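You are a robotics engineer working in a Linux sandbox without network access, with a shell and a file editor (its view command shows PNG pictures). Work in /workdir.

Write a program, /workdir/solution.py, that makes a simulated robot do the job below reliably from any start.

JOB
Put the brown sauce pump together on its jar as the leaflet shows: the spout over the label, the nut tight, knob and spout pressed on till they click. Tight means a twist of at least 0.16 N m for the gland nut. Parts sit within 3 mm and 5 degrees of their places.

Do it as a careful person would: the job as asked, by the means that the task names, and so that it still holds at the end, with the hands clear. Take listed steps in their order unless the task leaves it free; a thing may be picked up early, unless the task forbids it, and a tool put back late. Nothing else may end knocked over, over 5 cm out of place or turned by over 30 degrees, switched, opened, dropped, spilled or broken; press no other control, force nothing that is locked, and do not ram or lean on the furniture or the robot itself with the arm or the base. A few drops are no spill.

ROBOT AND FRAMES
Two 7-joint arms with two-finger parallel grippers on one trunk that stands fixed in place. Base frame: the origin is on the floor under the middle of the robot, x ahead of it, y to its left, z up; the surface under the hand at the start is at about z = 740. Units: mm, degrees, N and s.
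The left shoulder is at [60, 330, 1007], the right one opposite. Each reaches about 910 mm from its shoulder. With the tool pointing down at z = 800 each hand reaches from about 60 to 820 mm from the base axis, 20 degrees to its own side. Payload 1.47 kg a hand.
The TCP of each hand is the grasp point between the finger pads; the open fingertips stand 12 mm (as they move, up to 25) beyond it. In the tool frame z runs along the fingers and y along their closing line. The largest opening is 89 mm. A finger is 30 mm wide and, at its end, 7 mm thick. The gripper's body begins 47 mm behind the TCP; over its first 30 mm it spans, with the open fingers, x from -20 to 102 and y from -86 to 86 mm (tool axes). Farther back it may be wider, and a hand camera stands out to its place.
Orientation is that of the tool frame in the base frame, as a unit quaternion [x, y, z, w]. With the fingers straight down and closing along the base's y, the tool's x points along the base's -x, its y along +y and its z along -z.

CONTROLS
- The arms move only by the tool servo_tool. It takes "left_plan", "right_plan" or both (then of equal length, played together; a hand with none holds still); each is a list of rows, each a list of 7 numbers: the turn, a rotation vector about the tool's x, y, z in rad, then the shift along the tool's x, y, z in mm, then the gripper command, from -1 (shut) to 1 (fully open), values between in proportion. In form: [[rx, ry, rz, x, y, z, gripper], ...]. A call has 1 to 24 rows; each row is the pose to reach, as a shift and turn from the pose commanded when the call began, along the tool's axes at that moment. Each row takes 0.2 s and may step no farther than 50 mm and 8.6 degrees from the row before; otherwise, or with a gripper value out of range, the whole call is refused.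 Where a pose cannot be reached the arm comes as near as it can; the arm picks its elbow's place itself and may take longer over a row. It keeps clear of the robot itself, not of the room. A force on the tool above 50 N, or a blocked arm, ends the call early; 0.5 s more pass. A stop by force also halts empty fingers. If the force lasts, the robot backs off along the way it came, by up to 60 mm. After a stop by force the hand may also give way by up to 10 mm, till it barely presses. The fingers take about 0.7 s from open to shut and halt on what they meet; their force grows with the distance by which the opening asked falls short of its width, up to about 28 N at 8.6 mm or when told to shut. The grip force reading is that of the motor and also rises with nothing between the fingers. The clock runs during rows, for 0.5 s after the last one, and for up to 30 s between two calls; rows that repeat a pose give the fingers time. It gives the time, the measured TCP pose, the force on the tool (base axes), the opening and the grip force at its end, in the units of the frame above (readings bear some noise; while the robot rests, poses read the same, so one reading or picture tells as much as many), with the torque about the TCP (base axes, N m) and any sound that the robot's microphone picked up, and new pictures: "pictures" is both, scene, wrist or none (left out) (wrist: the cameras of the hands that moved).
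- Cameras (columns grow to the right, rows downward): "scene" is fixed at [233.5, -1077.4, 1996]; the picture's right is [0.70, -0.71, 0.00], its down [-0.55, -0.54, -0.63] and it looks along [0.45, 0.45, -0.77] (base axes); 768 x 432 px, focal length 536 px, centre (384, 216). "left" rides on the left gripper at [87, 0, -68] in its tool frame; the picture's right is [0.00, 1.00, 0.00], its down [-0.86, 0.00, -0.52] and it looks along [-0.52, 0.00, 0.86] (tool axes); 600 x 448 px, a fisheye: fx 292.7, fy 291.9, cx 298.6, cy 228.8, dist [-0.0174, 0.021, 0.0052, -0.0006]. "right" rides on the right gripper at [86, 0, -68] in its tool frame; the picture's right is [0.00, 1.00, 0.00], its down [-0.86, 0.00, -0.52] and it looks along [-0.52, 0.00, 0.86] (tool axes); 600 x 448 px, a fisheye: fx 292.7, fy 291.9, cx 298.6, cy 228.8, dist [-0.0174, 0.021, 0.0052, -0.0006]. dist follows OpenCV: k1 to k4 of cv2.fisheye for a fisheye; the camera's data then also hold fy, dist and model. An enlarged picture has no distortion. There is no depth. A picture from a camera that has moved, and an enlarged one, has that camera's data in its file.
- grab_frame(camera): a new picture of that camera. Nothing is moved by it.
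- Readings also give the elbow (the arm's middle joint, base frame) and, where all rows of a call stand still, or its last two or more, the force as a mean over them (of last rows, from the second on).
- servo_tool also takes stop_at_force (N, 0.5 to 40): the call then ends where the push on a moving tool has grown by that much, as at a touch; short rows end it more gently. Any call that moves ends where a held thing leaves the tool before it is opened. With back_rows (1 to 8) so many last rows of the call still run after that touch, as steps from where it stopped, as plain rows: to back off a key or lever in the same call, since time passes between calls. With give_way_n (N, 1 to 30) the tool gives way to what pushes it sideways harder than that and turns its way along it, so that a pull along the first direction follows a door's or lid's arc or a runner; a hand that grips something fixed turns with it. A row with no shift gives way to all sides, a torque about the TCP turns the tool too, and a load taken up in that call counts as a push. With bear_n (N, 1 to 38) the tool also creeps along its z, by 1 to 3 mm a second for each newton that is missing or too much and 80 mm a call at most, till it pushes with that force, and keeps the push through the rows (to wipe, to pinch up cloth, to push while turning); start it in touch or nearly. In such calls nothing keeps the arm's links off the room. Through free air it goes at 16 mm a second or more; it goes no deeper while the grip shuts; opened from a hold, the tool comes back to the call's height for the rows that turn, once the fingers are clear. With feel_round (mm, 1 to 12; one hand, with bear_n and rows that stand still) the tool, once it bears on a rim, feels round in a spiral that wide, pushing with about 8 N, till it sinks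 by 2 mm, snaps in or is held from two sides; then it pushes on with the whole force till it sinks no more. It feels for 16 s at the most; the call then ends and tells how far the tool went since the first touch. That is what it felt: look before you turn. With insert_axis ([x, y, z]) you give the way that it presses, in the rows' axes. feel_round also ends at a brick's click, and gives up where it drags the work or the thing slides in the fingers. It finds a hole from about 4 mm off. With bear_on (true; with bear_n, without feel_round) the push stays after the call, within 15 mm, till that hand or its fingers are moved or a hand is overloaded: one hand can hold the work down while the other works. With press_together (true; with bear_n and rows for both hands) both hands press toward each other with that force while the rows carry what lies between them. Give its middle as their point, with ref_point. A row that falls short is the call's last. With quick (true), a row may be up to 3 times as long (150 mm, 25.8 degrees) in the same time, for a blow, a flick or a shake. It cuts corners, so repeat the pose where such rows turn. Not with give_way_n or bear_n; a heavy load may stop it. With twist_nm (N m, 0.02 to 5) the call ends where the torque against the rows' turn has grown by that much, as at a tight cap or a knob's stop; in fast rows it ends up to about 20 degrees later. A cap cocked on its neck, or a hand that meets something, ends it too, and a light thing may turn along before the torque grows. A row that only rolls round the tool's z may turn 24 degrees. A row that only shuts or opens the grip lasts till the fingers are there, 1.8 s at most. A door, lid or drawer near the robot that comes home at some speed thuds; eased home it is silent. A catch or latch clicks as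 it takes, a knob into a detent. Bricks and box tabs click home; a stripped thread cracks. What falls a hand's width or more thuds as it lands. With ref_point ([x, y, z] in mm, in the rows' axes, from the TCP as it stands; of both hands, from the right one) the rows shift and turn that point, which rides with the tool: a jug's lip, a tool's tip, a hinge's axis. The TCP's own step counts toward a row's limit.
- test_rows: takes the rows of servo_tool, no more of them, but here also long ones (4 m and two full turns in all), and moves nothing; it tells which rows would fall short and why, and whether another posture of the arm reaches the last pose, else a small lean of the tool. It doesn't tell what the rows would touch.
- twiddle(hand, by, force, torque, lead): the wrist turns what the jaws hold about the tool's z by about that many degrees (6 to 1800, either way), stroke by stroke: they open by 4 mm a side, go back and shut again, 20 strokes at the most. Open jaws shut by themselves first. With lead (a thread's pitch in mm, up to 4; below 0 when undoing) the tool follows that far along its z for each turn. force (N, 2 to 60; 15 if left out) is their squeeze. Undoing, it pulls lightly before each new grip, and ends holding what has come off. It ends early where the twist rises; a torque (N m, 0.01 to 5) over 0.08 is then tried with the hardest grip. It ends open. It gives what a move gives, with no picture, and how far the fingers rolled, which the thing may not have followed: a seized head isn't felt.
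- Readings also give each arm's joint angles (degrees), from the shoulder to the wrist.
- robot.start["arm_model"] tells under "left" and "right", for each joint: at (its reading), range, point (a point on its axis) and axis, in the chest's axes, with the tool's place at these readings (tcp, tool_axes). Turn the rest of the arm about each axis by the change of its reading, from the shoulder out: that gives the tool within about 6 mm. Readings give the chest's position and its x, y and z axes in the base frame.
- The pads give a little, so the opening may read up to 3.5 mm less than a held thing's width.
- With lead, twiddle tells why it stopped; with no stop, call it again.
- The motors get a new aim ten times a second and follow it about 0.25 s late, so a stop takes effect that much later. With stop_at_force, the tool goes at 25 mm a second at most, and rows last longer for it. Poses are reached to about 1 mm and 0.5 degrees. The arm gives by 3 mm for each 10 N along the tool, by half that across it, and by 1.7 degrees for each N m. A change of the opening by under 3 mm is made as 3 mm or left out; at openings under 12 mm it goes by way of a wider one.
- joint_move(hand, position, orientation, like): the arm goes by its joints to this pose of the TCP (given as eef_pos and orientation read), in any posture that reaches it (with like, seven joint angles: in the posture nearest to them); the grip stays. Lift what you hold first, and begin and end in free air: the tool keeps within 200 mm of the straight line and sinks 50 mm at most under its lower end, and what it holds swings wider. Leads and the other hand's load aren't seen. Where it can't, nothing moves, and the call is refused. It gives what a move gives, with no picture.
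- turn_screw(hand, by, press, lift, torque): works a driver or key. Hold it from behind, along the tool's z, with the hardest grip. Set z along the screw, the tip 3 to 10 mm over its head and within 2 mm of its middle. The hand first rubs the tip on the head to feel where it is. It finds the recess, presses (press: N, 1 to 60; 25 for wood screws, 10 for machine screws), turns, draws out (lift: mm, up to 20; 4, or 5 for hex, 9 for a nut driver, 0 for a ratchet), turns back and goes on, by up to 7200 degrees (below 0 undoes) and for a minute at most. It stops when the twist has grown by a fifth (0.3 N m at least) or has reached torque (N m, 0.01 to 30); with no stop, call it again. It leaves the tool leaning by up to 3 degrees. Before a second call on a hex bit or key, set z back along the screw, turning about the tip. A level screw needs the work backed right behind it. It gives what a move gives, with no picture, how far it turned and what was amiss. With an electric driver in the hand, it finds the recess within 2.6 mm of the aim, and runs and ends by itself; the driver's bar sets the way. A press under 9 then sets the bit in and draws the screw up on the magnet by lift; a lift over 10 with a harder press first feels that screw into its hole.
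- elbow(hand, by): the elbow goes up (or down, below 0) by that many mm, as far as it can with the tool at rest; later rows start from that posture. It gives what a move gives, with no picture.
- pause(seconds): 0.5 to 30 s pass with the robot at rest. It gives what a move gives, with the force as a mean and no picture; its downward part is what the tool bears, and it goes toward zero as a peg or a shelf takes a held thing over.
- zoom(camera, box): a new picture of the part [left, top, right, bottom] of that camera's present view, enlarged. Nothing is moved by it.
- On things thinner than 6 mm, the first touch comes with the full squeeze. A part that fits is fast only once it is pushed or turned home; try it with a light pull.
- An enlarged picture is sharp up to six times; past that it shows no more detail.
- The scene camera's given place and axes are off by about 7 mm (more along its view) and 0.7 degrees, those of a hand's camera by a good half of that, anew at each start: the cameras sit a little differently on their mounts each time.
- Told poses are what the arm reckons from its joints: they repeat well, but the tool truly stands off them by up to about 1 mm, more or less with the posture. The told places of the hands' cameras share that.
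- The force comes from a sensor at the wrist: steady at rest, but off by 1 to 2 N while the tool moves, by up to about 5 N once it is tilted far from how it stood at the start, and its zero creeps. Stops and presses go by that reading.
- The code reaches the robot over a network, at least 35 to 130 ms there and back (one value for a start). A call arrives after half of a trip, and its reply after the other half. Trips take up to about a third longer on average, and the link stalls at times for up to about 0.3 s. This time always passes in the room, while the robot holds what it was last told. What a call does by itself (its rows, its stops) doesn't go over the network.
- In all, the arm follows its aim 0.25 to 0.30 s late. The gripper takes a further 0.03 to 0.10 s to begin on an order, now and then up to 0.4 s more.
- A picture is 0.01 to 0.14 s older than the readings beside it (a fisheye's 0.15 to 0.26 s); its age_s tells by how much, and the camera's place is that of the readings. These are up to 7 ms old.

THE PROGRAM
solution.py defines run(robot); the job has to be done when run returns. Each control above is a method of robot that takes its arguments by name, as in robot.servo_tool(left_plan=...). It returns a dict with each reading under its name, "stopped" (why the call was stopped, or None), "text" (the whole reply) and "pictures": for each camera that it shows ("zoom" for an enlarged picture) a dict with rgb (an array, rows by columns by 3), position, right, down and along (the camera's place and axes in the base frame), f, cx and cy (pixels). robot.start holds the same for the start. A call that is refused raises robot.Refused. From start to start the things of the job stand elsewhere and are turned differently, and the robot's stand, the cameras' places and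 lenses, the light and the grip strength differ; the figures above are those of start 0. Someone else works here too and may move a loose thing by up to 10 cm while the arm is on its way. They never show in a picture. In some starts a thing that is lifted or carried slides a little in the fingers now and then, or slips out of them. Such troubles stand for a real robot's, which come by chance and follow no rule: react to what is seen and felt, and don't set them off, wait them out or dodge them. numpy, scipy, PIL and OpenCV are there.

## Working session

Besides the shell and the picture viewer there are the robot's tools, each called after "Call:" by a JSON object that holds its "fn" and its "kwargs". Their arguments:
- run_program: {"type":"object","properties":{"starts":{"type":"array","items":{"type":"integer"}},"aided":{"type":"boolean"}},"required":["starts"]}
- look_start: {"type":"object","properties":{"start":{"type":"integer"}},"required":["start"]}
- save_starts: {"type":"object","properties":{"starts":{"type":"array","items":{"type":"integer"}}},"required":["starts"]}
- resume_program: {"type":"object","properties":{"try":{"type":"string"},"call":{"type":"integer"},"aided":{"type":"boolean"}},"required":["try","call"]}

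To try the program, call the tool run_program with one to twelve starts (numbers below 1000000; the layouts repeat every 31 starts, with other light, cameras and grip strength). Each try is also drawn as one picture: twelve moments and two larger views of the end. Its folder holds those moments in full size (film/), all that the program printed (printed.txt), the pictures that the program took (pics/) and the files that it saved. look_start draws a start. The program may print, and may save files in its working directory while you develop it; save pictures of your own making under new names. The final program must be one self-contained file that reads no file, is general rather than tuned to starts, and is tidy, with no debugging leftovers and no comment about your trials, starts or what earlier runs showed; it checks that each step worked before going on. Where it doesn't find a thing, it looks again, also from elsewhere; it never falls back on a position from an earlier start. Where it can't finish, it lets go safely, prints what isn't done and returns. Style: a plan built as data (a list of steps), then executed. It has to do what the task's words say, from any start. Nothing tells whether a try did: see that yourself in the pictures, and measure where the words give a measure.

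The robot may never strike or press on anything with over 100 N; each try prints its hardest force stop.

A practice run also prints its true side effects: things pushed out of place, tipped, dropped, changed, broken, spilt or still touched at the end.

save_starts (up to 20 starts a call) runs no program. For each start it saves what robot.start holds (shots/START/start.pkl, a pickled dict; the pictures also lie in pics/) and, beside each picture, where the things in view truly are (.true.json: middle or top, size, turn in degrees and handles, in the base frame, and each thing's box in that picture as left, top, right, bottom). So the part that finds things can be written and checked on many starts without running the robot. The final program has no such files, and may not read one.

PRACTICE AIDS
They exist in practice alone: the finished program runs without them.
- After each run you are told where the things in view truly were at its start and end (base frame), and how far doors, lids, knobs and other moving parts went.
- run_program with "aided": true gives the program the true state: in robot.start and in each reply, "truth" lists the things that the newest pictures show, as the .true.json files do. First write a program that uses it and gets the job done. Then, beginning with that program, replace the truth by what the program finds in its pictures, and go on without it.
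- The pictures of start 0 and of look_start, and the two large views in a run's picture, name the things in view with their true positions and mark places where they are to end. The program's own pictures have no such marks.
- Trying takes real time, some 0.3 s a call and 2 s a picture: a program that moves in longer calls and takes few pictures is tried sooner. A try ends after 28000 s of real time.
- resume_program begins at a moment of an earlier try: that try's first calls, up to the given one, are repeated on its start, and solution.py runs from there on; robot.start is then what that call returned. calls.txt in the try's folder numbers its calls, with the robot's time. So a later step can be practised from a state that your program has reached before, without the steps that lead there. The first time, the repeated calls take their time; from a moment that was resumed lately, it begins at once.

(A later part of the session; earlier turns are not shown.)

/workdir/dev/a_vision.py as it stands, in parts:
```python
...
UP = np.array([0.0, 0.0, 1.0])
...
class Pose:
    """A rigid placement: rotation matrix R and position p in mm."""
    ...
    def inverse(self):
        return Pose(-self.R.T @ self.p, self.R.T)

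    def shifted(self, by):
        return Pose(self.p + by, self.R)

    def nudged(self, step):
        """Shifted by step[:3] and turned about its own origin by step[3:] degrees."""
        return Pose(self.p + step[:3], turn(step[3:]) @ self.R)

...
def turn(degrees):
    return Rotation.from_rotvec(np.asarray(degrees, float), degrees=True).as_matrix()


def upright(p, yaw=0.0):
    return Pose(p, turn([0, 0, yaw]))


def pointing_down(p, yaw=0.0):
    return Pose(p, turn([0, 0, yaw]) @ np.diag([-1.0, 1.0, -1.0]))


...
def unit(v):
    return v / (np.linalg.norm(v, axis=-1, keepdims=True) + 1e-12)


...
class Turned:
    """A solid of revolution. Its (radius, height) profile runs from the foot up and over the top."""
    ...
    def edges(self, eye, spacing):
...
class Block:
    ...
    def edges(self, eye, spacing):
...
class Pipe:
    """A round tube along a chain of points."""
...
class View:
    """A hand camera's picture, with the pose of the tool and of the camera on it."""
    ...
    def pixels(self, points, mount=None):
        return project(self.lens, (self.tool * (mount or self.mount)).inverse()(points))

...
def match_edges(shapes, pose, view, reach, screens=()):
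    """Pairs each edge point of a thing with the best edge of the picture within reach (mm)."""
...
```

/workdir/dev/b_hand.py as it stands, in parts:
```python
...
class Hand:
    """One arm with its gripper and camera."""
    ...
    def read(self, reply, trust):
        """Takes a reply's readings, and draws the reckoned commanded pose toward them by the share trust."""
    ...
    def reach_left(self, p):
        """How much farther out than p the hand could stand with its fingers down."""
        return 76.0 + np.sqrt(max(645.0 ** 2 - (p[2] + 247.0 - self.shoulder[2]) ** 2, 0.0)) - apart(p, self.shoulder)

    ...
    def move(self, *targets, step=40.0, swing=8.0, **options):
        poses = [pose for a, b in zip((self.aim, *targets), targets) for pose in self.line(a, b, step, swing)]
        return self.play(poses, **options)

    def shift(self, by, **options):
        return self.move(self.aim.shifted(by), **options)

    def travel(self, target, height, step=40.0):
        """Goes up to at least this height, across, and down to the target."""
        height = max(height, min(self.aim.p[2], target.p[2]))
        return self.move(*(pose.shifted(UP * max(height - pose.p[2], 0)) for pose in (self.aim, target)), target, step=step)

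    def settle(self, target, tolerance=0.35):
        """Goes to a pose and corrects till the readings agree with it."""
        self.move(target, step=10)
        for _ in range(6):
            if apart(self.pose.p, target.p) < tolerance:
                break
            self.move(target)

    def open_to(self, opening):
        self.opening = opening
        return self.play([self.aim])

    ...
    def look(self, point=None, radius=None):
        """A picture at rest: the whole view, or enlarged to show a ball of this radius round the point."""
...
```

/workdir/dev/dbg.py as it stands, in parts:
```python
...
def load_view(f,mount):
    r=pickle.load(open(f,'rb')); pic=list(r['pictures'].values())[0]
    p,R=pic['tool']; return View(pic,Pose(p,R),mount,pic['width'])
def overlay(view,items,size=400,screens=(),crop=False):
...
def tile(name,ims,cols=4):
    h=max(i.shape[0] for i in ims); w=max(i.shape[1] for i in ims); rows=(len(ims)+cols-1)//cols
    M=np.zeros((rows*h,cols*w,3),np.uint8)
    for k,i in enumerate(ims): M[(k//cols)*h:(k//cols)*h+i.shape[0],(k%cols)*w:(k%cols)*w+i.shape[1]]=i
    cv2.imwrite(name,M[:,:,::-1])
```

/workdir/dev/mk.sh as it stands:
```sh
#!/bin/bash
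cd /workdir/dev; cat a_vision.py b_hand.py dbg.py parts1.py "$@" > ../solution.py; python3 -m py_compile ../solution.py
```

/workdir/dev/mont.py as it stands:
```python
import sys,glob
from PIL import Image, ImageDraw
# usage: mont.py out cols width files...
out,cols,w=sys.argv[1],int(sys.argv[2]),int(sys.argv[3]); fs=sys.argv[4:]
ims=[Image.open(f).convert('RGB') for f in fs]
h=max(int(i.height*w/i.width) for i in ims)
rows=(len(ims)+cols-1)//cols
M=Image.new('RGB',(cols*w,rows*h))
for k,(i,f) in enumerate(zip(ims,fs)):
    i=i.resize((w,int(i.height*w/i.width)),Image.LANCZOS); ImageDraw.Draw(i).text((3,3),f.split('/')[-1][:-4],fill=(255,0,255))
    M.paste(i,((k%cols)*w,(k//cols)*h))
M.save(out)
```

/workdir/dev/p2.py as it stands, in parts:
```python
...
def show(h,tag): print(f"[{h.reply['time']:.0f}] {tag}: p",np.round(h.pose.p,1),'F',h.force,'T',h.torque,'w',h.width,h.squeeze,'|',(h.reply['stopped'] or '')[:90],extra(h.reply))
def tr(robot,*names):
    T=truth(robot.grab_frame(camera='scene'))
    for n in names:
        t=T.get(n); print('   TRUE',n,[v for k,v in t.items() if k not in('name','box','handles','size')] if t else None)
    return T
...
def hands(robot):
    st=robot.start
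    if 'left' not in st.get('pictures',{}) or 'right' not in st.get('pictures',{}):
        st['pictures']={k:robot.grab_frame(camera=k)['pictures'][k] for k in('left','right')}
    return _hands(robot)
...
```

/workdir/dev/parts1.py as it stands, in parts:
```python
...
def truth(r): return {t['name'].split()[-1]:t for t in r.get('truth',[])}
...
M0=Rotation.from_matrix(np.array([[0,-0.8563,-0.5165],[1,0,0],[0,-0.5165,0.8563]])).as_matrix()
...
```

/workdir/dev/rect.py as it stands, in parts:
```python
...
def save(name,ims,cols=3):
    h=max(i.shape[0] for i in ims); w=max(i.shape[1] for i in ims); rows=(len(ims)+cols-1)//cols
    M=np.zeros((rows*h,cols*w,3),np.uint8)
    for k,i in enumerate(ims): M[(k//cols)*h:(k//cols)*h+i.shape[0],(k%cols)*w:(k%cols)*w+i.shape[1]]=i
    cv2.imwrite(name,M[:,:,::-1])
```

```bash
cd /workdir; cut -c1-200 runs/017_start0/printed.txt | head -12
```

```text
[385] start: p [399.2  29.3 895.3] F [-0.2  0.3 -0.2] T [-0.06 -0.02  0.02] w 72.4 0.0 | the twist at the wrist rose to the torque asked for ['fingers rolled: 353.0', 'strokes: 5', 'stopped: the twist
[386] null: p [399.2  29.3 895.3] F [-0.4  0.3  0. ] T [-0.06 -0.06  0.02] w 69.6 0.1 |  []
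[388] up: p [398.2  29.1 985.6] F [ 0.3  0.7 -0.5] T [-0.11  0.06  0.01] w 69.6 0.2 |  []
   TRUE plunger [[398.0, 29.0, 873.0], -100.0, 0, [824.0, 923.0]]
   TRUE knob [[505.0, -219.0, 774.0], -76.0, 0, [760.0, 788.0]]
   TRUE spout [[630.0, -61.0, 784.0], -76.0, 9, [739.0, 829.0]]
   TRUE lid [[380.0, 41.0, 841.0], -123.0, 0, [827.0, 855.0]]
   fit knob pick [ 505.58 -218.95  760.  ] yaw -76.0 tilt 0.0 sup 0.99 n 89 d [0.58 0.05 0.  ]
[400] grip knob: p [ 505.3 -218.9  797.8] F [ 0.2  0.2 -0.4] T [-0.07  0.05  0.02] w 37.6 27.9 |  []
[403] lifted: p [ 504.7 -218.2  959.3] F [ 0.1  0.5 -0.9] T [-0.08  0.03  0.02] w 37.6 28.1 |  []
[414] touch: p [398.7  29.1 950.2] F [0.2 0.3 0.3] T [-0.08  0.06  0.02] w 37.6 27.8 | stopped in row 9 (right hand): the force on the tool changed by as much as was asked; the  []
   TRUE knob [[399.0, 29.0, 926.0], -76.0, 0, [912.0, 941.0]]
```

```bash
cd /workdir; ls runs/006_start0/*spout*; cat > /tmp/v.py <<'EOF'
exec(open('/workdir/dev/a_vision.py').read()); exec(open('/workdir/dev/dbg.py').read()); exec(open('/workdir/dev/parts1.py').read())
m=Pose([89.74,1.74,-72.43],turn([-0.035,0.649,-0.008])@M0)
ims=[]
for f in sorted(glob.glob('/workdir/runs/006_start0/R_spout*.pkl')):
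    v=load_view(f,m); print(f,v.tool.p,v.tool.yaw); ims.append(cv2.resize(v.rgb,(500,500)))
tile('/tmp/m.png',ims,3)
EOF
python3 /tmp/v.py
```

```text
runs/006_start0/R_spout_-140.pkl
runs/006_start0/R_spout_-70.pkl
runs/006_start0/R_spout_0.pkl
/workdir/runs/006_start0/R_spout_-140.pkl [610.6 -77.  899.7] -139.6126557661325
/workdir/runs/006_start0/R_spout_-70.pkl [638.4 -83.6 900.5] -70.04974655908272
/workdir/runs/006_start0/R_spout_0.pkl [654.4 -61.1 899.4] -0.0
```

View /tmp/m.png

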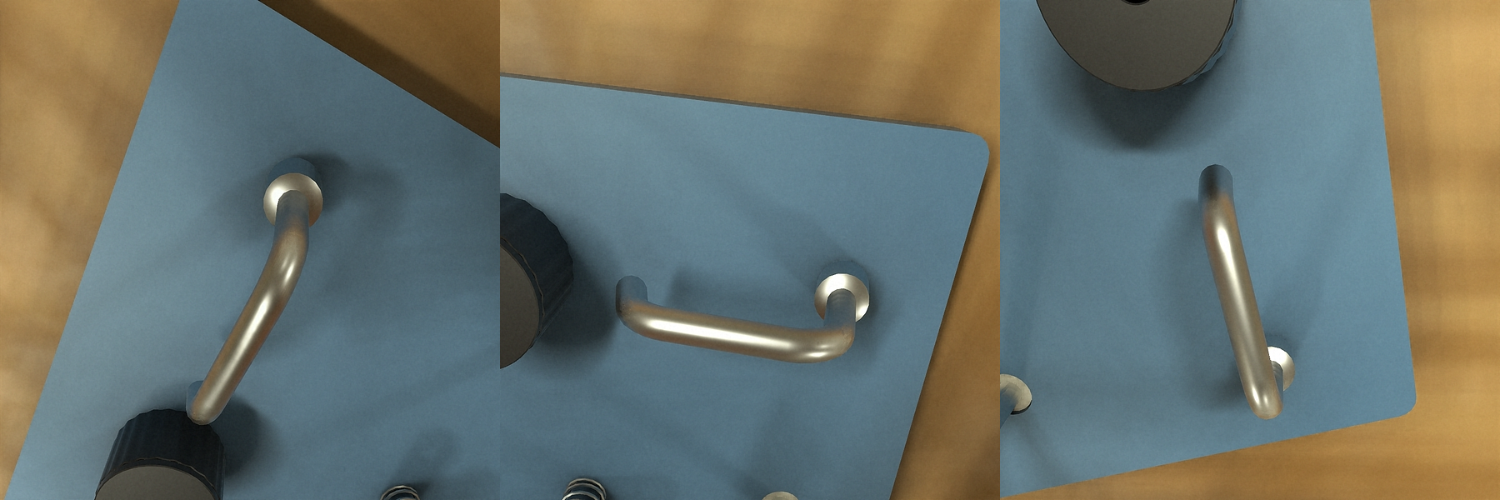

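```bash
cd /workdir; cat > dev/r2.py <<'EOF'
import json,glob,numpy as np
exec(open('dev/a_vision.py').read())
for s in range(20):
    T={}
    for f in glob.glob(f'shots/{s}/pics/*.true.json'):
        d=json.load(open(f)); d=d if isinstance(d,list) else d.get('things',d)
        for t in d: T[t['name']]=t
    g=lambda k:([t for n,t in T.items() if n.endswith(k)]+[None])[0]
    l=g('leaflet')
    if s==0: print(list(T))
    if l is None: print(s,'no leaflet'); continue
    P=upright([*l['centre'][:2],0],l['yaw']).inverse()
    print(s,l['centre'],l['size'],l['yaw'],l.get('tilt'),[ (k,np.round(P([*g(k)['centre'][:2],0])[:2])) for k in('spout','plunger','jar','lid')])
EOF
python3 dev/r2.py
```

```text
['brown sauce jar', 'sauce pump lid', 'barrel seal', 'pump barrel', 'valve ball', 'pump spring', 'pump plunger', 'rod guide', 'gland nut', 'plunger knob', 'pump spout', 'blue peg board', 'blue drying board']
0 no leaflet
1 no leaflet
2 no leaflet
3 no leaflet
4 no leaflet
5 no leaflet
6 no leaflet
7 no leaflet
8 no leaflet
9 no leaflet
10 no leaflet
11 no leaflet
12 no leaflet
13 no leaflet
14 no leaflet
15 no leaflet
16 no leaflet
17 no leaflet
18 no leaflet
19 no leaflet
```

View /workdir/runs/017_start0/film.png

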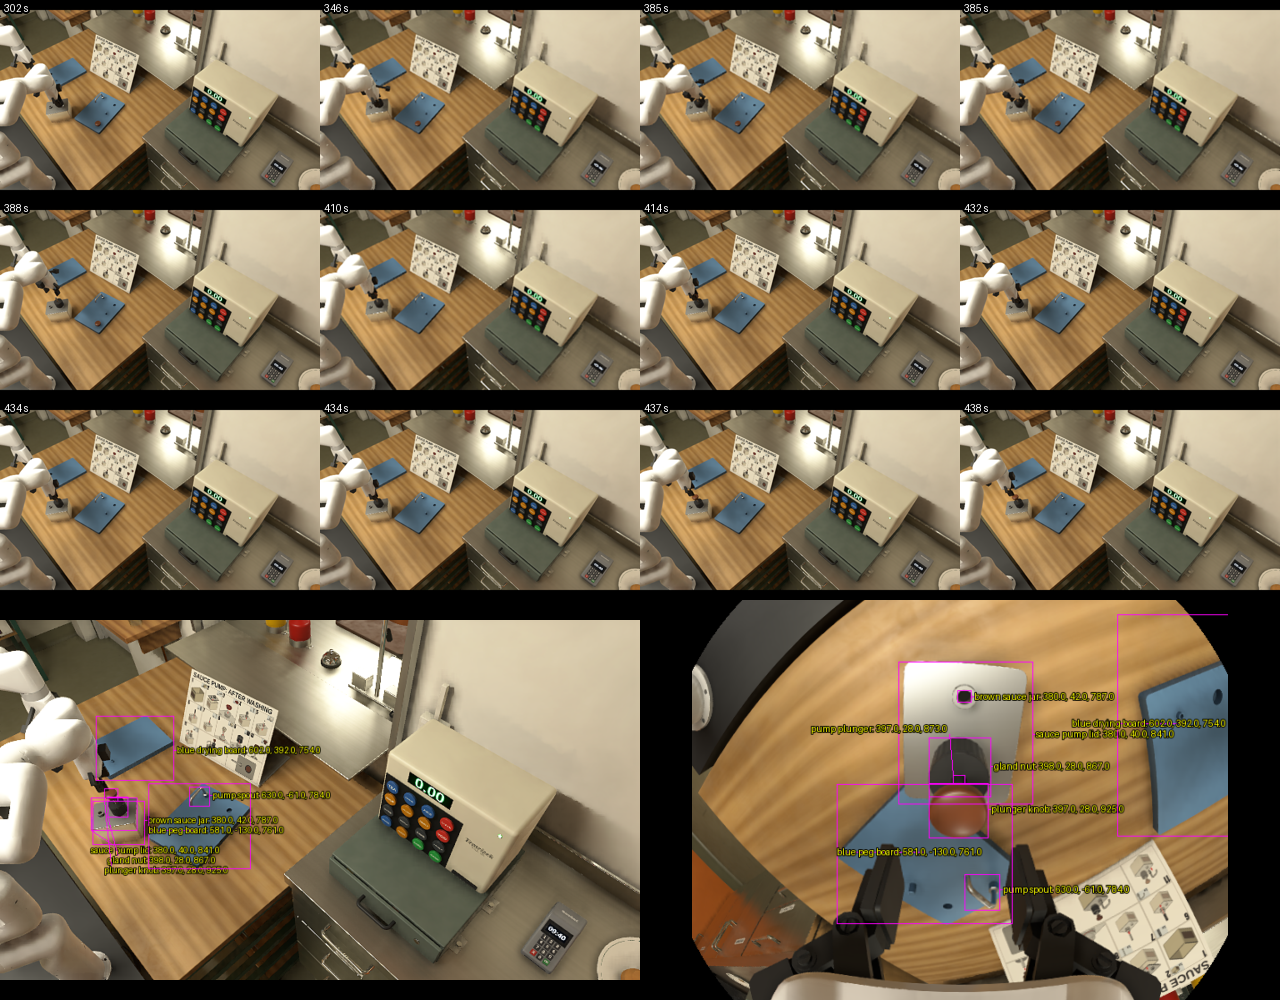

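```bash
cd /workdir; tail -3 runs/017_start0/calls.txt; cat >> dev/p2.py <<'EOF'
def keep(v,name): pickle.dump((v.lens,vars(v.tool),v.width),open(name+'.pkl','wb')); return v
EOF
cat > dev/e14.py <<'EOF'
def run(robot):
    L,R=hands(robot); R.opening=89; R.shift(UP*30)
    stub=np.array([657.,-54,760]); c=stub+[-25,-6,35]
    for yaw,z,side in ((-76,865,30),(-120,865,30),(-166,865,10),(-256,865,30),(-210,880,0)):
        R.travel(pointing_down([c[0],c[1],z],yaw)*Pose([side,0,0]),900 if yaw!=-76 else 1000); keep(R.look(c,55),f'sp{yaw}'); show(R,'view')
    R.opening=30
    tilt=Pose(R=turn([0,9,0]))
    g=pointing_down(stub,-166)*tilt*Pose([-3,0,-68+14-25.5]); print(g.p,g.R)
    R.move(g*Pose([0,0,-40])); keep(R.look(c,55),'sp_hover'); R.move(g,step=8,stop_at_force=4); R.settle(g); keep(R.look(c,55),'sp_pre'); R.open_to(0); show(R,'grip'); keep(R.look(c,55),'sp_grip')
    R.move(g*Pose([0,0,-30]),step=5); R.travel(pointing_down([480,-100,1000],-180),1000); keep(R.look(R.pose([0,0,50]),50),'sp_held'); tr(robot,'spout')
    for t in (40,60):
        P=pointing_down([450,40,1010],90)*Pose(R=turn([0,-t,0]))
        L.opening=89; L.move(P); show(L,'L'); keep(L.look(R.pose([-30,0,50]),55),f'sp_L{t}')
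    pickle.dump(vars(R.pose),open('Rpose.pkl','wb'))
    L.move(pointing_down([400,330,1000],30))
EOF
dev/mk.sh p2.py e14.py
```

```text
290 436.9 s grab_frame
291 438.0 s pause
292 438.1 s zoom
```

```bash
cd /workdir; sed -i 's/pointing_down(\[450,40,1010\],90)/pointing_down([470,45,1020],270)/; s/L.opening=89; L.move(P)/L.opening=89; L.move(pointing_down([450,250,1020],270),P) if t==40 else L.move(P)/; s/L.move(pointing_down(\[400,330,1000\],30))/L.move(pointing_down([450,250,1020],270),pointing_down([400,330,1000],30))/' dev/e14.py; dev/mk.sh p2.py e14.py
```

```text
(no output)
```

Call:
{"fn": "resume_program", "kwargs": {"try": "runs/017_start0", "call": 291, "aided": true}}

```text
start 0: the program ran to its end; ended at 495 s after 42 calls; force stops 0; side effects: pump spout is still touched; picture: runs/018_start0/film.png
truly, at the start (base frame, mm): brown sauce jar middle [571.0, 136.0, 787.0], turned 135.0 degrees; sauce pump lid middle [647.0, 371.0, 774.0], turned -92.0 degrees; barrel seal middle [467.0, -86.0, 765.0], turned -76.0 degrees; pump barrel middle [448.0, 404.0, 797.0], turned 165.0 degrees; valve ball middle [511.0, 345.0, 774.0], turned -92.0 degrees; pump spring middle [594.0, -183.0, 790.0], turned -76.0 degrees; pump plunger middle [682.0, -162.0, 795.0], turned -76.0 degrees; rod guide middle [484.0, -154.0, 768.0], turned -76.0 degrees; gland nut middle [545.0, -87.0, 780.0], turned -76.0 degrees; plunger knob middle [505.0, -219.0, 774.0], turned -76.0 degrees; pump spout middle [630.0, -61.0, 784.0], turned -76.0 degrees; blue peg board middle [581.0, -130.0, 761.0], turned -76.0 degrees; blue drying board middle [602.0, 392.0, 754.0], turned -92.0 degrees
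truly, at the end (base frame, mm): brown sauce jar middle [380.0, 42.0, 787.0], turned -124.0 degrees; sauce pump lid middle [382.0, 41.0, 845.0], turned -124.0 degrees; pump plunger middle [397.0, 30.0, 879.0], turned -110.0 degrees; gland nut middle [398.0, 29.0, 873.0], turned -79.0 degrees; plunger knob middle [394.0, 33.0, 931.0], turned -85.0 degrees; pump spout middle [459.0, -100.0, 947.0], turned -90.0 degrees; blue peg board middle [581.0, -130.0, 761.0], turned -76.0 degrees; blue drying board middle [602.0, 392.0, 754.0], turned -92.0 degrees
[440] view: p [625.  -31.1 866. ] F [0.  0.2 0. ] T [-0.05  0.    0.02] w 88.8 0.1 |  []
[444] view: p [647.2 -33.9 866.4] F [-0.3  0.5  0.2] T [-0.09 -0.03  0.02] w 88.8 0.1 |  []
[447] view: p [641.5 -57.6 865.7] F [0.2 0.6 0.1] T [-0.11  0.04  0.02] w 88.8 0.1 |  []
[452] view: p [639.3 -89.4 865.4] F [ 0.2  0.3 -0.4] T [-0.06  0.04  0.01] w 88.8 0.0 |  []
[456] view: p [632.1 -60.  880.3] F [ 0.   0.3 -0.4] T [-0.06  0.01  0.01] w 88.8 0.0 |  []
[642.05782909 -57.72550163 838.05191968] [[ 0.95834978  0.2419219   0.15178769]
 [ 0.23894344 -0.97029573  0.03784492]
 [ 0.15643447  0.         -0.98768834]]
[466] grip: p [642.1 -57.9 838.4] F [0.9 1.3 1.2] T [ 0.02 -0.12  0.03] w 10.0 27.5 |  []
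   TRUE spout [[459.0, -100.0, 947.0], -90.0, 2, [907.0, 987.0]]
[482] L: p [ 470.2   45.3 1020.8] F [-0.6  0.5  0.6] T [ 0.   -0.07  0.05] w 88.8 0.1 |  []
[484] L: p [ 470.    44.7 1020.5] F [-0.8  0.3  0.4] T [ 0.04 -0.06  0.11] w 88.8 0.0 |  []
```

```bash
cd /workdir/runs/018_start0; python3 ../../dev/mont.py /tmp/m.png 4 380 $(ls pics/*zoom.png | tail -12 | sed '2d;5d;6d'|tail -8)
```

```text
(no output)
```

View /tmp/m.png

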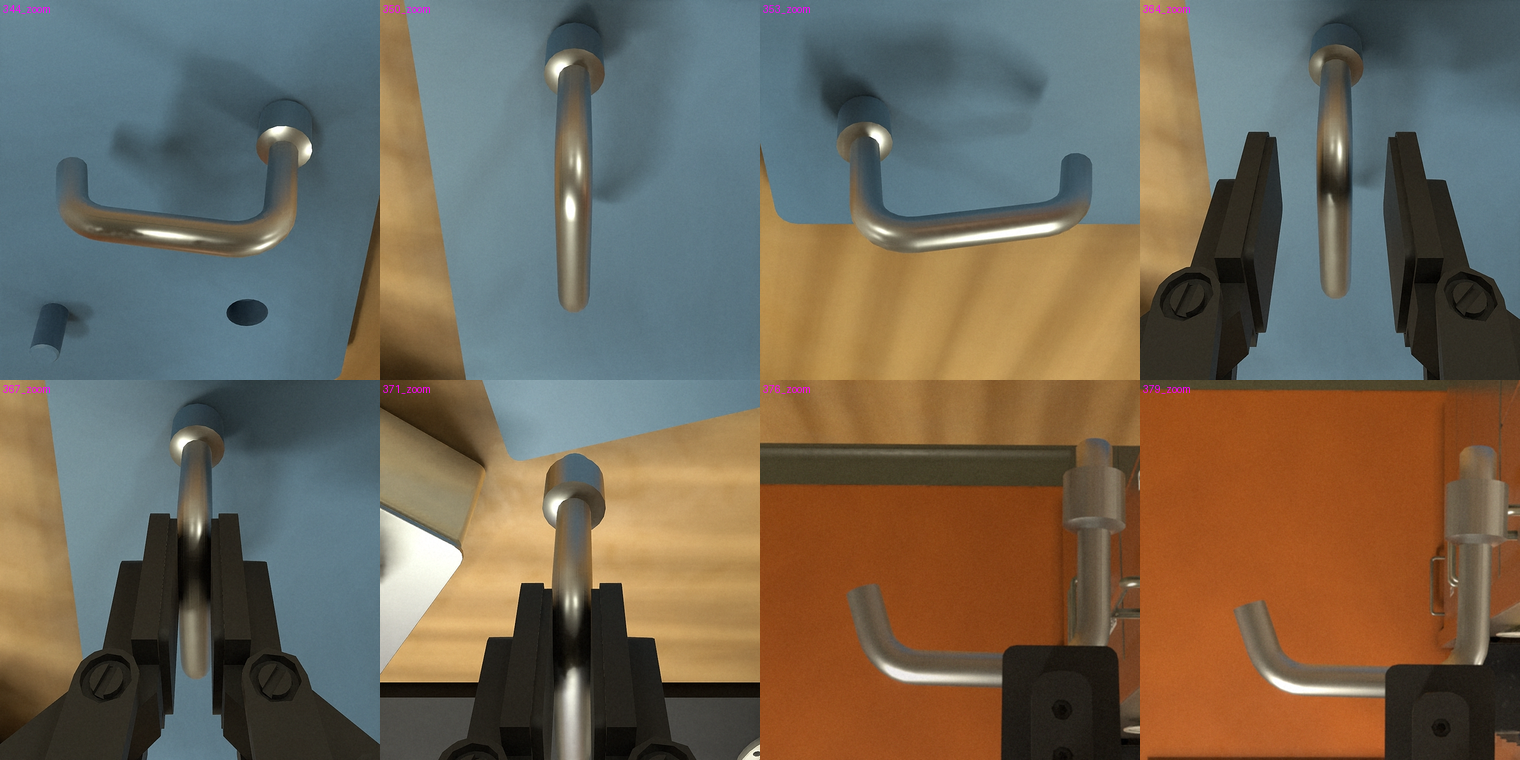

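```bash
cd /workdir/runs/018_start0; ls film; python3 - <<'EOF'
from PIL import Image
import glob
fs=sorted(glob.glob('film/*'))[:12]
M=Image.new('RGB',(4*380,3*330))
for k,f in enumerate(fs):
    im=Image.open(f).convert('RGB'); s=im.width/768
    M.paste(im.crop((int(30*s),int(110*s),int(330*s),int(370*s))).resize((380,330),Image.LANCZOS),((k%4)*380,(k//4)*330))
M.save('/tmp/m.png')
EOF
```

```text
00_302s.png
01_346s.png
02_346s.png
03_385s.png
04_407s.png
05_407s.png
06_431s.png
07_431s.png
08_455s.png
09_473s.png
10_473s.png
11_495s.png
```

View /tmp/m.png

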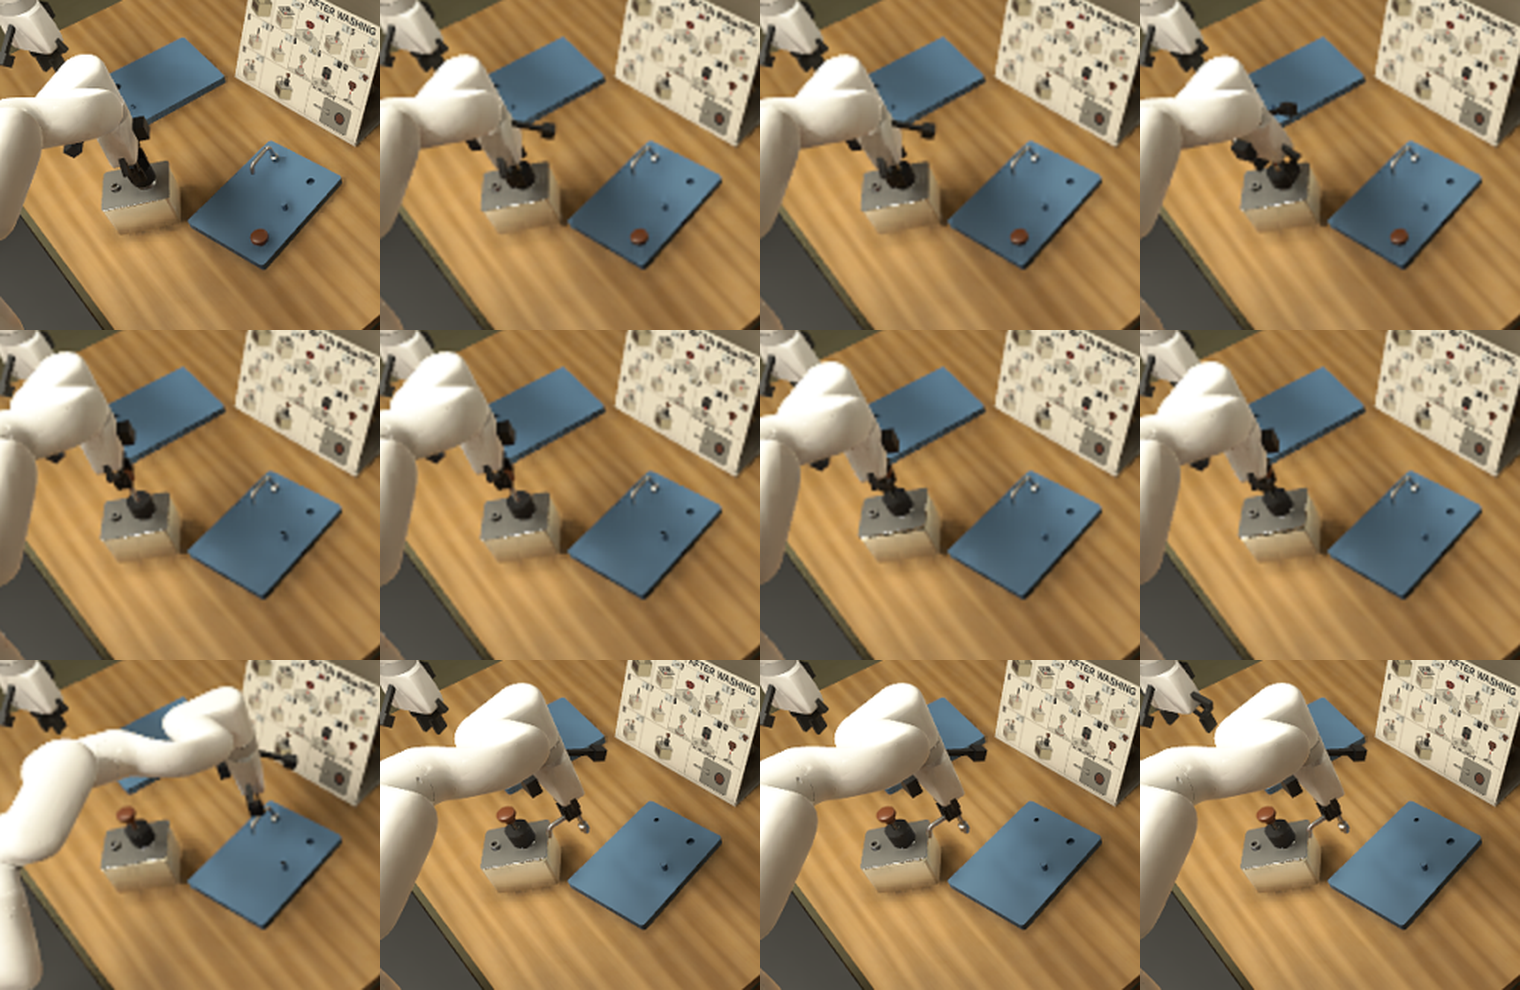

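```bash
cd /workdir; cat > dev/shapefit.py <<'EOF'
exec(open('/workdir/dev/a_vision.py').read()); exec(open('/workdir/dev/dbg.py').read()); exec(open('/workdir/dev/parts1.py').read())
np.set_printoptions(suppress=True,precision=2,linewidth=150)
mR=Pose([89.74,1.74,-72.43],turn([-0.035,0.649,-0.008])@M0); mL=Pose([91.18,-2.58,-69.71],turn([0.15,-0.128,-0.122])@M0)
def kept(f,m):
    lens,tool,w=pickle.load(open(f,'rb'))[:3]; return View(lens,Pose(**tool),m,w)
def shapefit(make,par,sig,groups,reaches=(3,2,1.4,1,0.7,0.7,0.7)):
    """groups: [pose,slack,views]; returns par, poses. residual = distance of matched pixel to nearest model edge"""
    from scipy.spatial import cKDTree
    par0=np.array(par,float); sig=np.array(sig,float); x=np.zeros(len(par)+6*len(groups))
    def un(x): return par0+x[:len(par)]*sig,[g[0].nudged(x[len(par)+6*i:len(par)+6*i+6]*g[1]) for i,g in enumerate(groups)]
    for reach in reaches:
        p,poses=un(x); sh=make(*p); data=[]
        for i,g in enumerate(groups):
            for v in g[2]:
                pts,t,n,s,w=match_edges(sh,poses[i],v,reach); ok=w>0
                if not ok.any(): continue
                eye=poses[i].inverse()(v.eye); grads=[]
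                def dense(sh): return [np.vstack(a) for a in zip(*(q.edges(eye,0.1) for q in sh))]
                P0,D0=dense(sh); d0=D0[cKDTree(P0).query(pts[ok])[1]]
                for k in range(len(par)):
                    q=p.copy(); q[k]+=0.1*sig[k]; P,D=dense(make(*q)); j=cKDTree(P).query(pts[ok])[1]
                    dd=P[j]-pts[ok]; dd-=D[j]*(dd*D[j]).sum(1,keepdims=True); j0=cKDTree(P0).query(pts[ok])[1]; d0=P0[j0]-pts[ok]; d0-=D0[j0]*(d0*D0[j0]).sum(1,keepdims=True)
                    gr=(dd-d0)/0.1; gr[np.linalg.norm(gr,axis=1)>3*sig[k]]=0; grads.append(gr)
                data.append((i,v,pts[ok],t[ok],n[ok],s[ok],w[ok],np.array(grads)))
        x0=x.copy(); tol=max(reach/3,0.2)
        def res(x):
            _,poses=un(x); out=[x]
            for i,v,pts,t,n,s,w,gr in data:
                q=pts+np.tensordot((x-x0)[:len(par)],gr,1); m=((v.pixels(poses[i](q))-t)*n).sum(1)/s/tol
                out.append(np.sqrt(w)*m/np.sqrt(1+m*m/2))
            return np.concatenate(out)
        x=least_squares(res,x).x
    return un(x)
EOF
cat > dev/s1.py <<'EOF'
exec(open('/workdir/dev/shapefit.py').read())
D='/workdir/runs/018_start0/'
def make(h,r1,L,r2,ang,ln,c0,c1,rc,rs,rt):
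    a=np.radians(np.linspace(0,90,5)); path=[(0,0,c1+1)]+[(0,-r1+r1*np.cos(t),h-r1+r1*np.sin(t)) for t in a]
    b=np.radians(np.linspace(0,ang,5)); path+=[(0,-L-r2*np.sin(t),h-r2+r2*np.cos(t)) for t in b]
    e=path[-1]; path.append((0,e[1]-ln*np.cos(b[-1]),e[2]-ln*np.sin(b[-1])))
    make.path=path
    return [Turned((0,0),(rs,0),(rs,c0),(rc,c0),(rc,c1),(5,c1+1),(0,c1+1),plain=(5,)),Pipe(rt,*path)]
vb=[kept(D+f'sp{y}.pkl',mR) for y in(-76,-120,-166,-256,-210)]
vl=[kept(D+f'sp_L{y}.pkl',mL) for y in(40,60)]
pb=Pose([658.5,-53.6,750.4],turn([0,0,-76])@turn([9,0,0])); pl=Pose([490.5,-100,908],turn([0,0,-90])@turn([2,0,0]))
par=[73,12,48,12,70,14,10,27,9.5,5.5,5]; sig=[2,2,3,2,5,.01,1,1,.3,.3,.2]
G=[[pb,np.ones(6)*2,vb],[pl,np.ones(6)*2,vl]]
par,poses=shapefit(make,par,sig,G)
print(par,[(p.p,p.yaw,p.tilt) for p in poses]); sh=make(*par); print(np.array(make.path))
tile('/tmp/m.png',[overlay(v,[(sh,poses[0])],380) for v in vb]+[overlay(v,[(sh,poses[1])],380) for v in vl])
EOF
python3 dev/s1.py
```

```text
[71.41  5.43 50.8  13.72 69.97 14.   10.64 26.86  9.66  5.67  4.96] [(array([659.33, -54.62, 750.73]), np.float64(-76.15274081796153), np.float64(9.632902846607161)), (array([ 492.18, -102.21,  908.63]), np.float64(-91.0421405469358), np.float64(1.6849917246242958))]
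[[  0.     0.    27.86]
 [  0.     0.    65.98]
 [  0.    -0.41  68.06]
 [  0.    -1.59  69.82]
 [  0.    -3.35  71.  ]
 [  0.    -5.43  71.41]
 [  0.   -50.8   71.41]
 [  0.   -54.93  70.77]
 [  0.   -58.67  68.93]
 [  0.   -61.68  66.04]
 [  0.   -63.69  62.39]
 [  0.   -68.49  49.23]]
```

View /tmp/m.png

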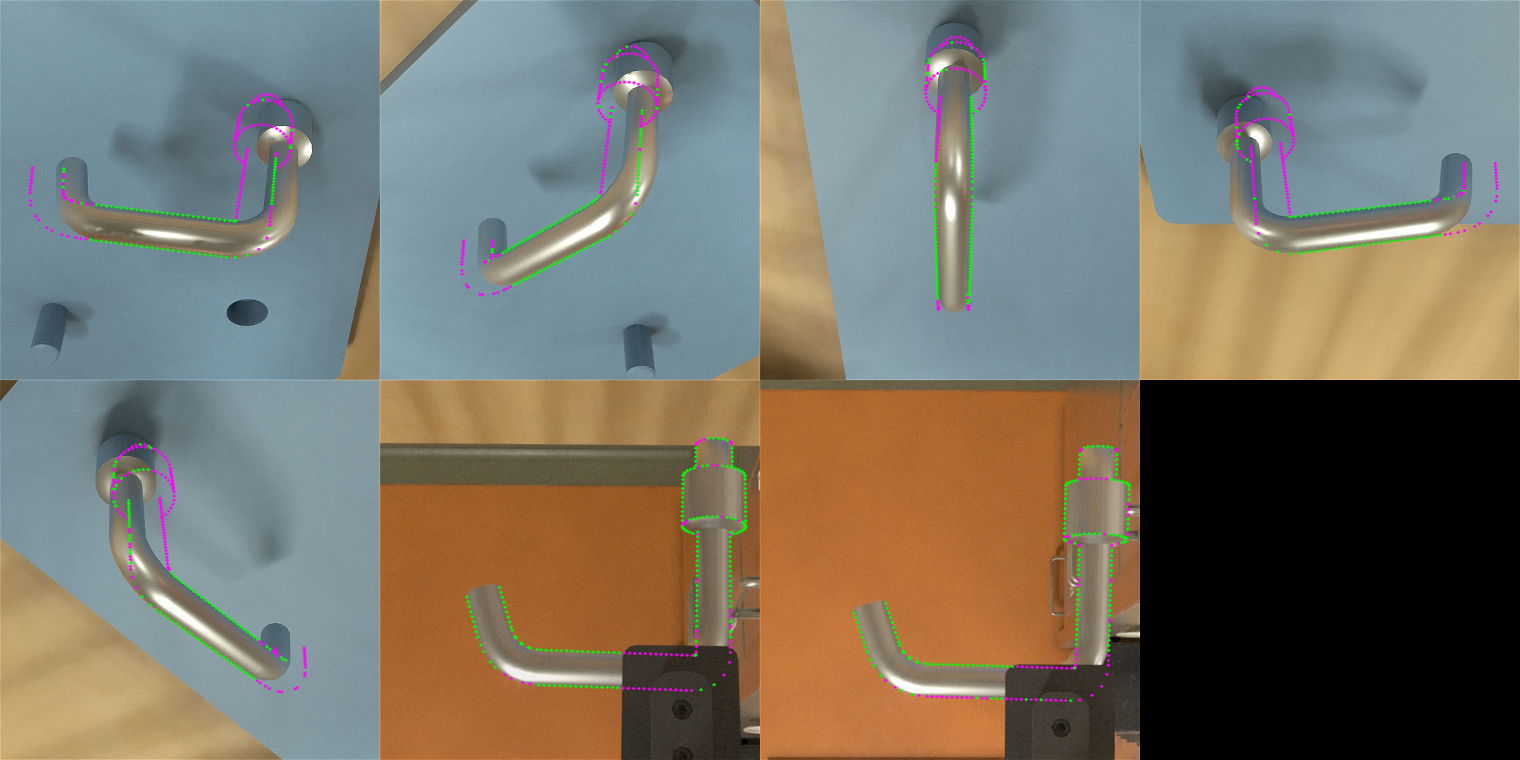

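```bash
cd /workdir; sed -i 's/Pose(\[658.5,-53.6,750.4\]/Pose([666.8,-52.5,750.4]/; s/par=\[73,12,48,12,70,14/par=[71.5,12,51,13,70,14/' dev/s1.py; python3 dev/s1.py; python3 - <<'EOF'
exec(open('/workdir/dev/a_vision.py').read())
print(upright([581,-130,0],-76).inverse()([666,-52,0]))
EOF
```

```text
[70.97 13.62 49.9  14.2  69.88 14.   10.36 26.61  9.47  5.58  4.95] [(array([665.91, -52.29, 752.1 ]), np.float64(-76.05098339437166), np.float64(9.144305120137735)), (array([ 492.03, -100.64,  909.36]), np.float64(-90.75608723329218), np.float64(2.0251290115488807))]
[[  0.     0.    27.61]
 [  0.     0.    57.35]
 [  0.    -1.04  62.56]
 [  0.    -3.99  66.98]
 [  0.    -8.41  69.93]
 [  0.   -13.62  70.97]
 [  0.   -49.9   70.97]
 [  0.   -54.16  70.31]
 [  0.   -58.03  68.41]
 [  0.   -61.15  65.43]
 [  0.   -63.23  61.65]
 [  0.   -68.05  48.51]]
[-55.11970552 101.34504459   0.        ]
```

View /tmp/m.png

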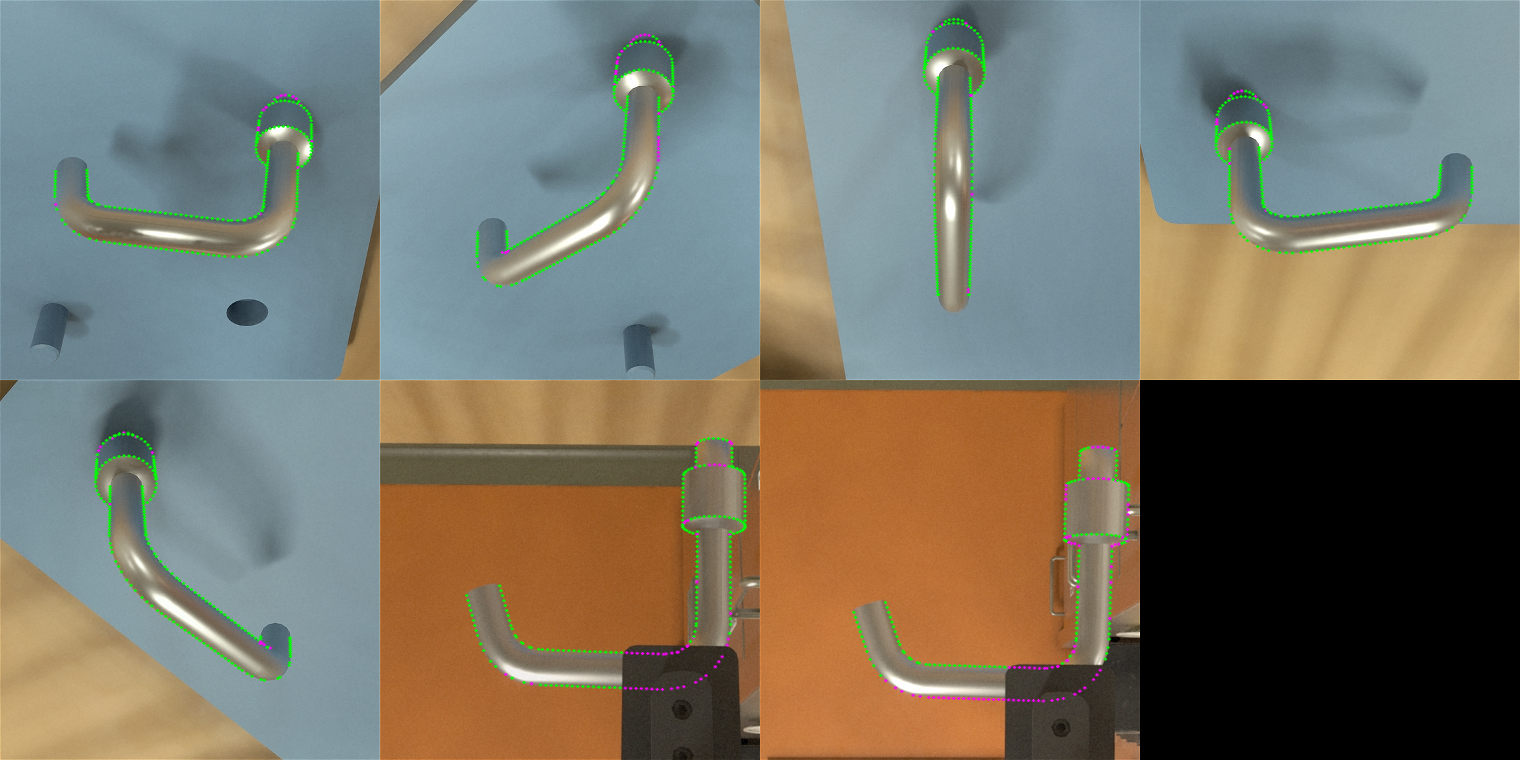

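```bash
cd /workdir; cat > dev/e15.py <<'EOF'
def run(robot):
    L,R=Hand(robot,'left'),Hand(robot,'right'); T=truth(robot.start)
    pickle.dump((vars(L.mount),vars(R.mount)),open('mounts.pkl','wb'))
    for h,y in ((L,330),(R,-160)):
        h.opening=89; h.move(pointing_down([500,y,1130],10*h.side)); show(h,'survey'); keep(h.look(),h.name+'_survey'); T.update(truth(robot.grab_frame(camera=h.name)))
        keep(h.look([630,60,790],170),h.name+'_surveyzoom')
    T.update(truth(robot.grab_frame(camera='scene')))
    pickle.dump(T,open('T.pkl','wb'))
    for h,n in ((L,'barrel'),(R,'guide')):
        t=T[n]; top=np.array([*t['centre'][:2],t['foot_top_z'][1]])
        for k,(yaw,z,side) in enumerate(((20,140,0),(20,40,0),(200,40,0),(200,140,0),(110,100,60))):
            h.move(pointing_down(top+UP*z,yaw*h.side)*Pose([0,side,0]),swing=8); keep(h.look(top,30),f'{h.name}_cal{k}')
        for n in (('lid','ball','jar') if h is L else ('seal','nut','knob','spring','plunger')):
            t=T[n]; top=np.array([*t['centre'][:2],t['foot_top_z'][1]]); p=pointing_down([*top[:2],max(top[2]+80,885)],20*h.side)*Pose([-20,0,0])
            p=p.shifted(unit((h.shoulder-p.p)*[1,1,0])*max(0,15-h.reach_left(p.p)))
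            h.travel(p,900); keep(h.look(top-UP*t['size'][2]/2,max(t['size'])/2+25),f'{h.name}_{n}')
        h.travel(pointing_down([400,340*h.side,1050],20*h.side),1000)
    T2=truth(robot.grab_frame(camera='scene'))
    print([(n,np.array(T2[n]['centre'])-T[n]['centre']) for n in T2 if n in T and np.abs(np.array(T2[n]['centre'])-T[n]['centre']).max()>2])
EOF
dev/mk.sh p2.py e15.py
```

```text
(no output)
```

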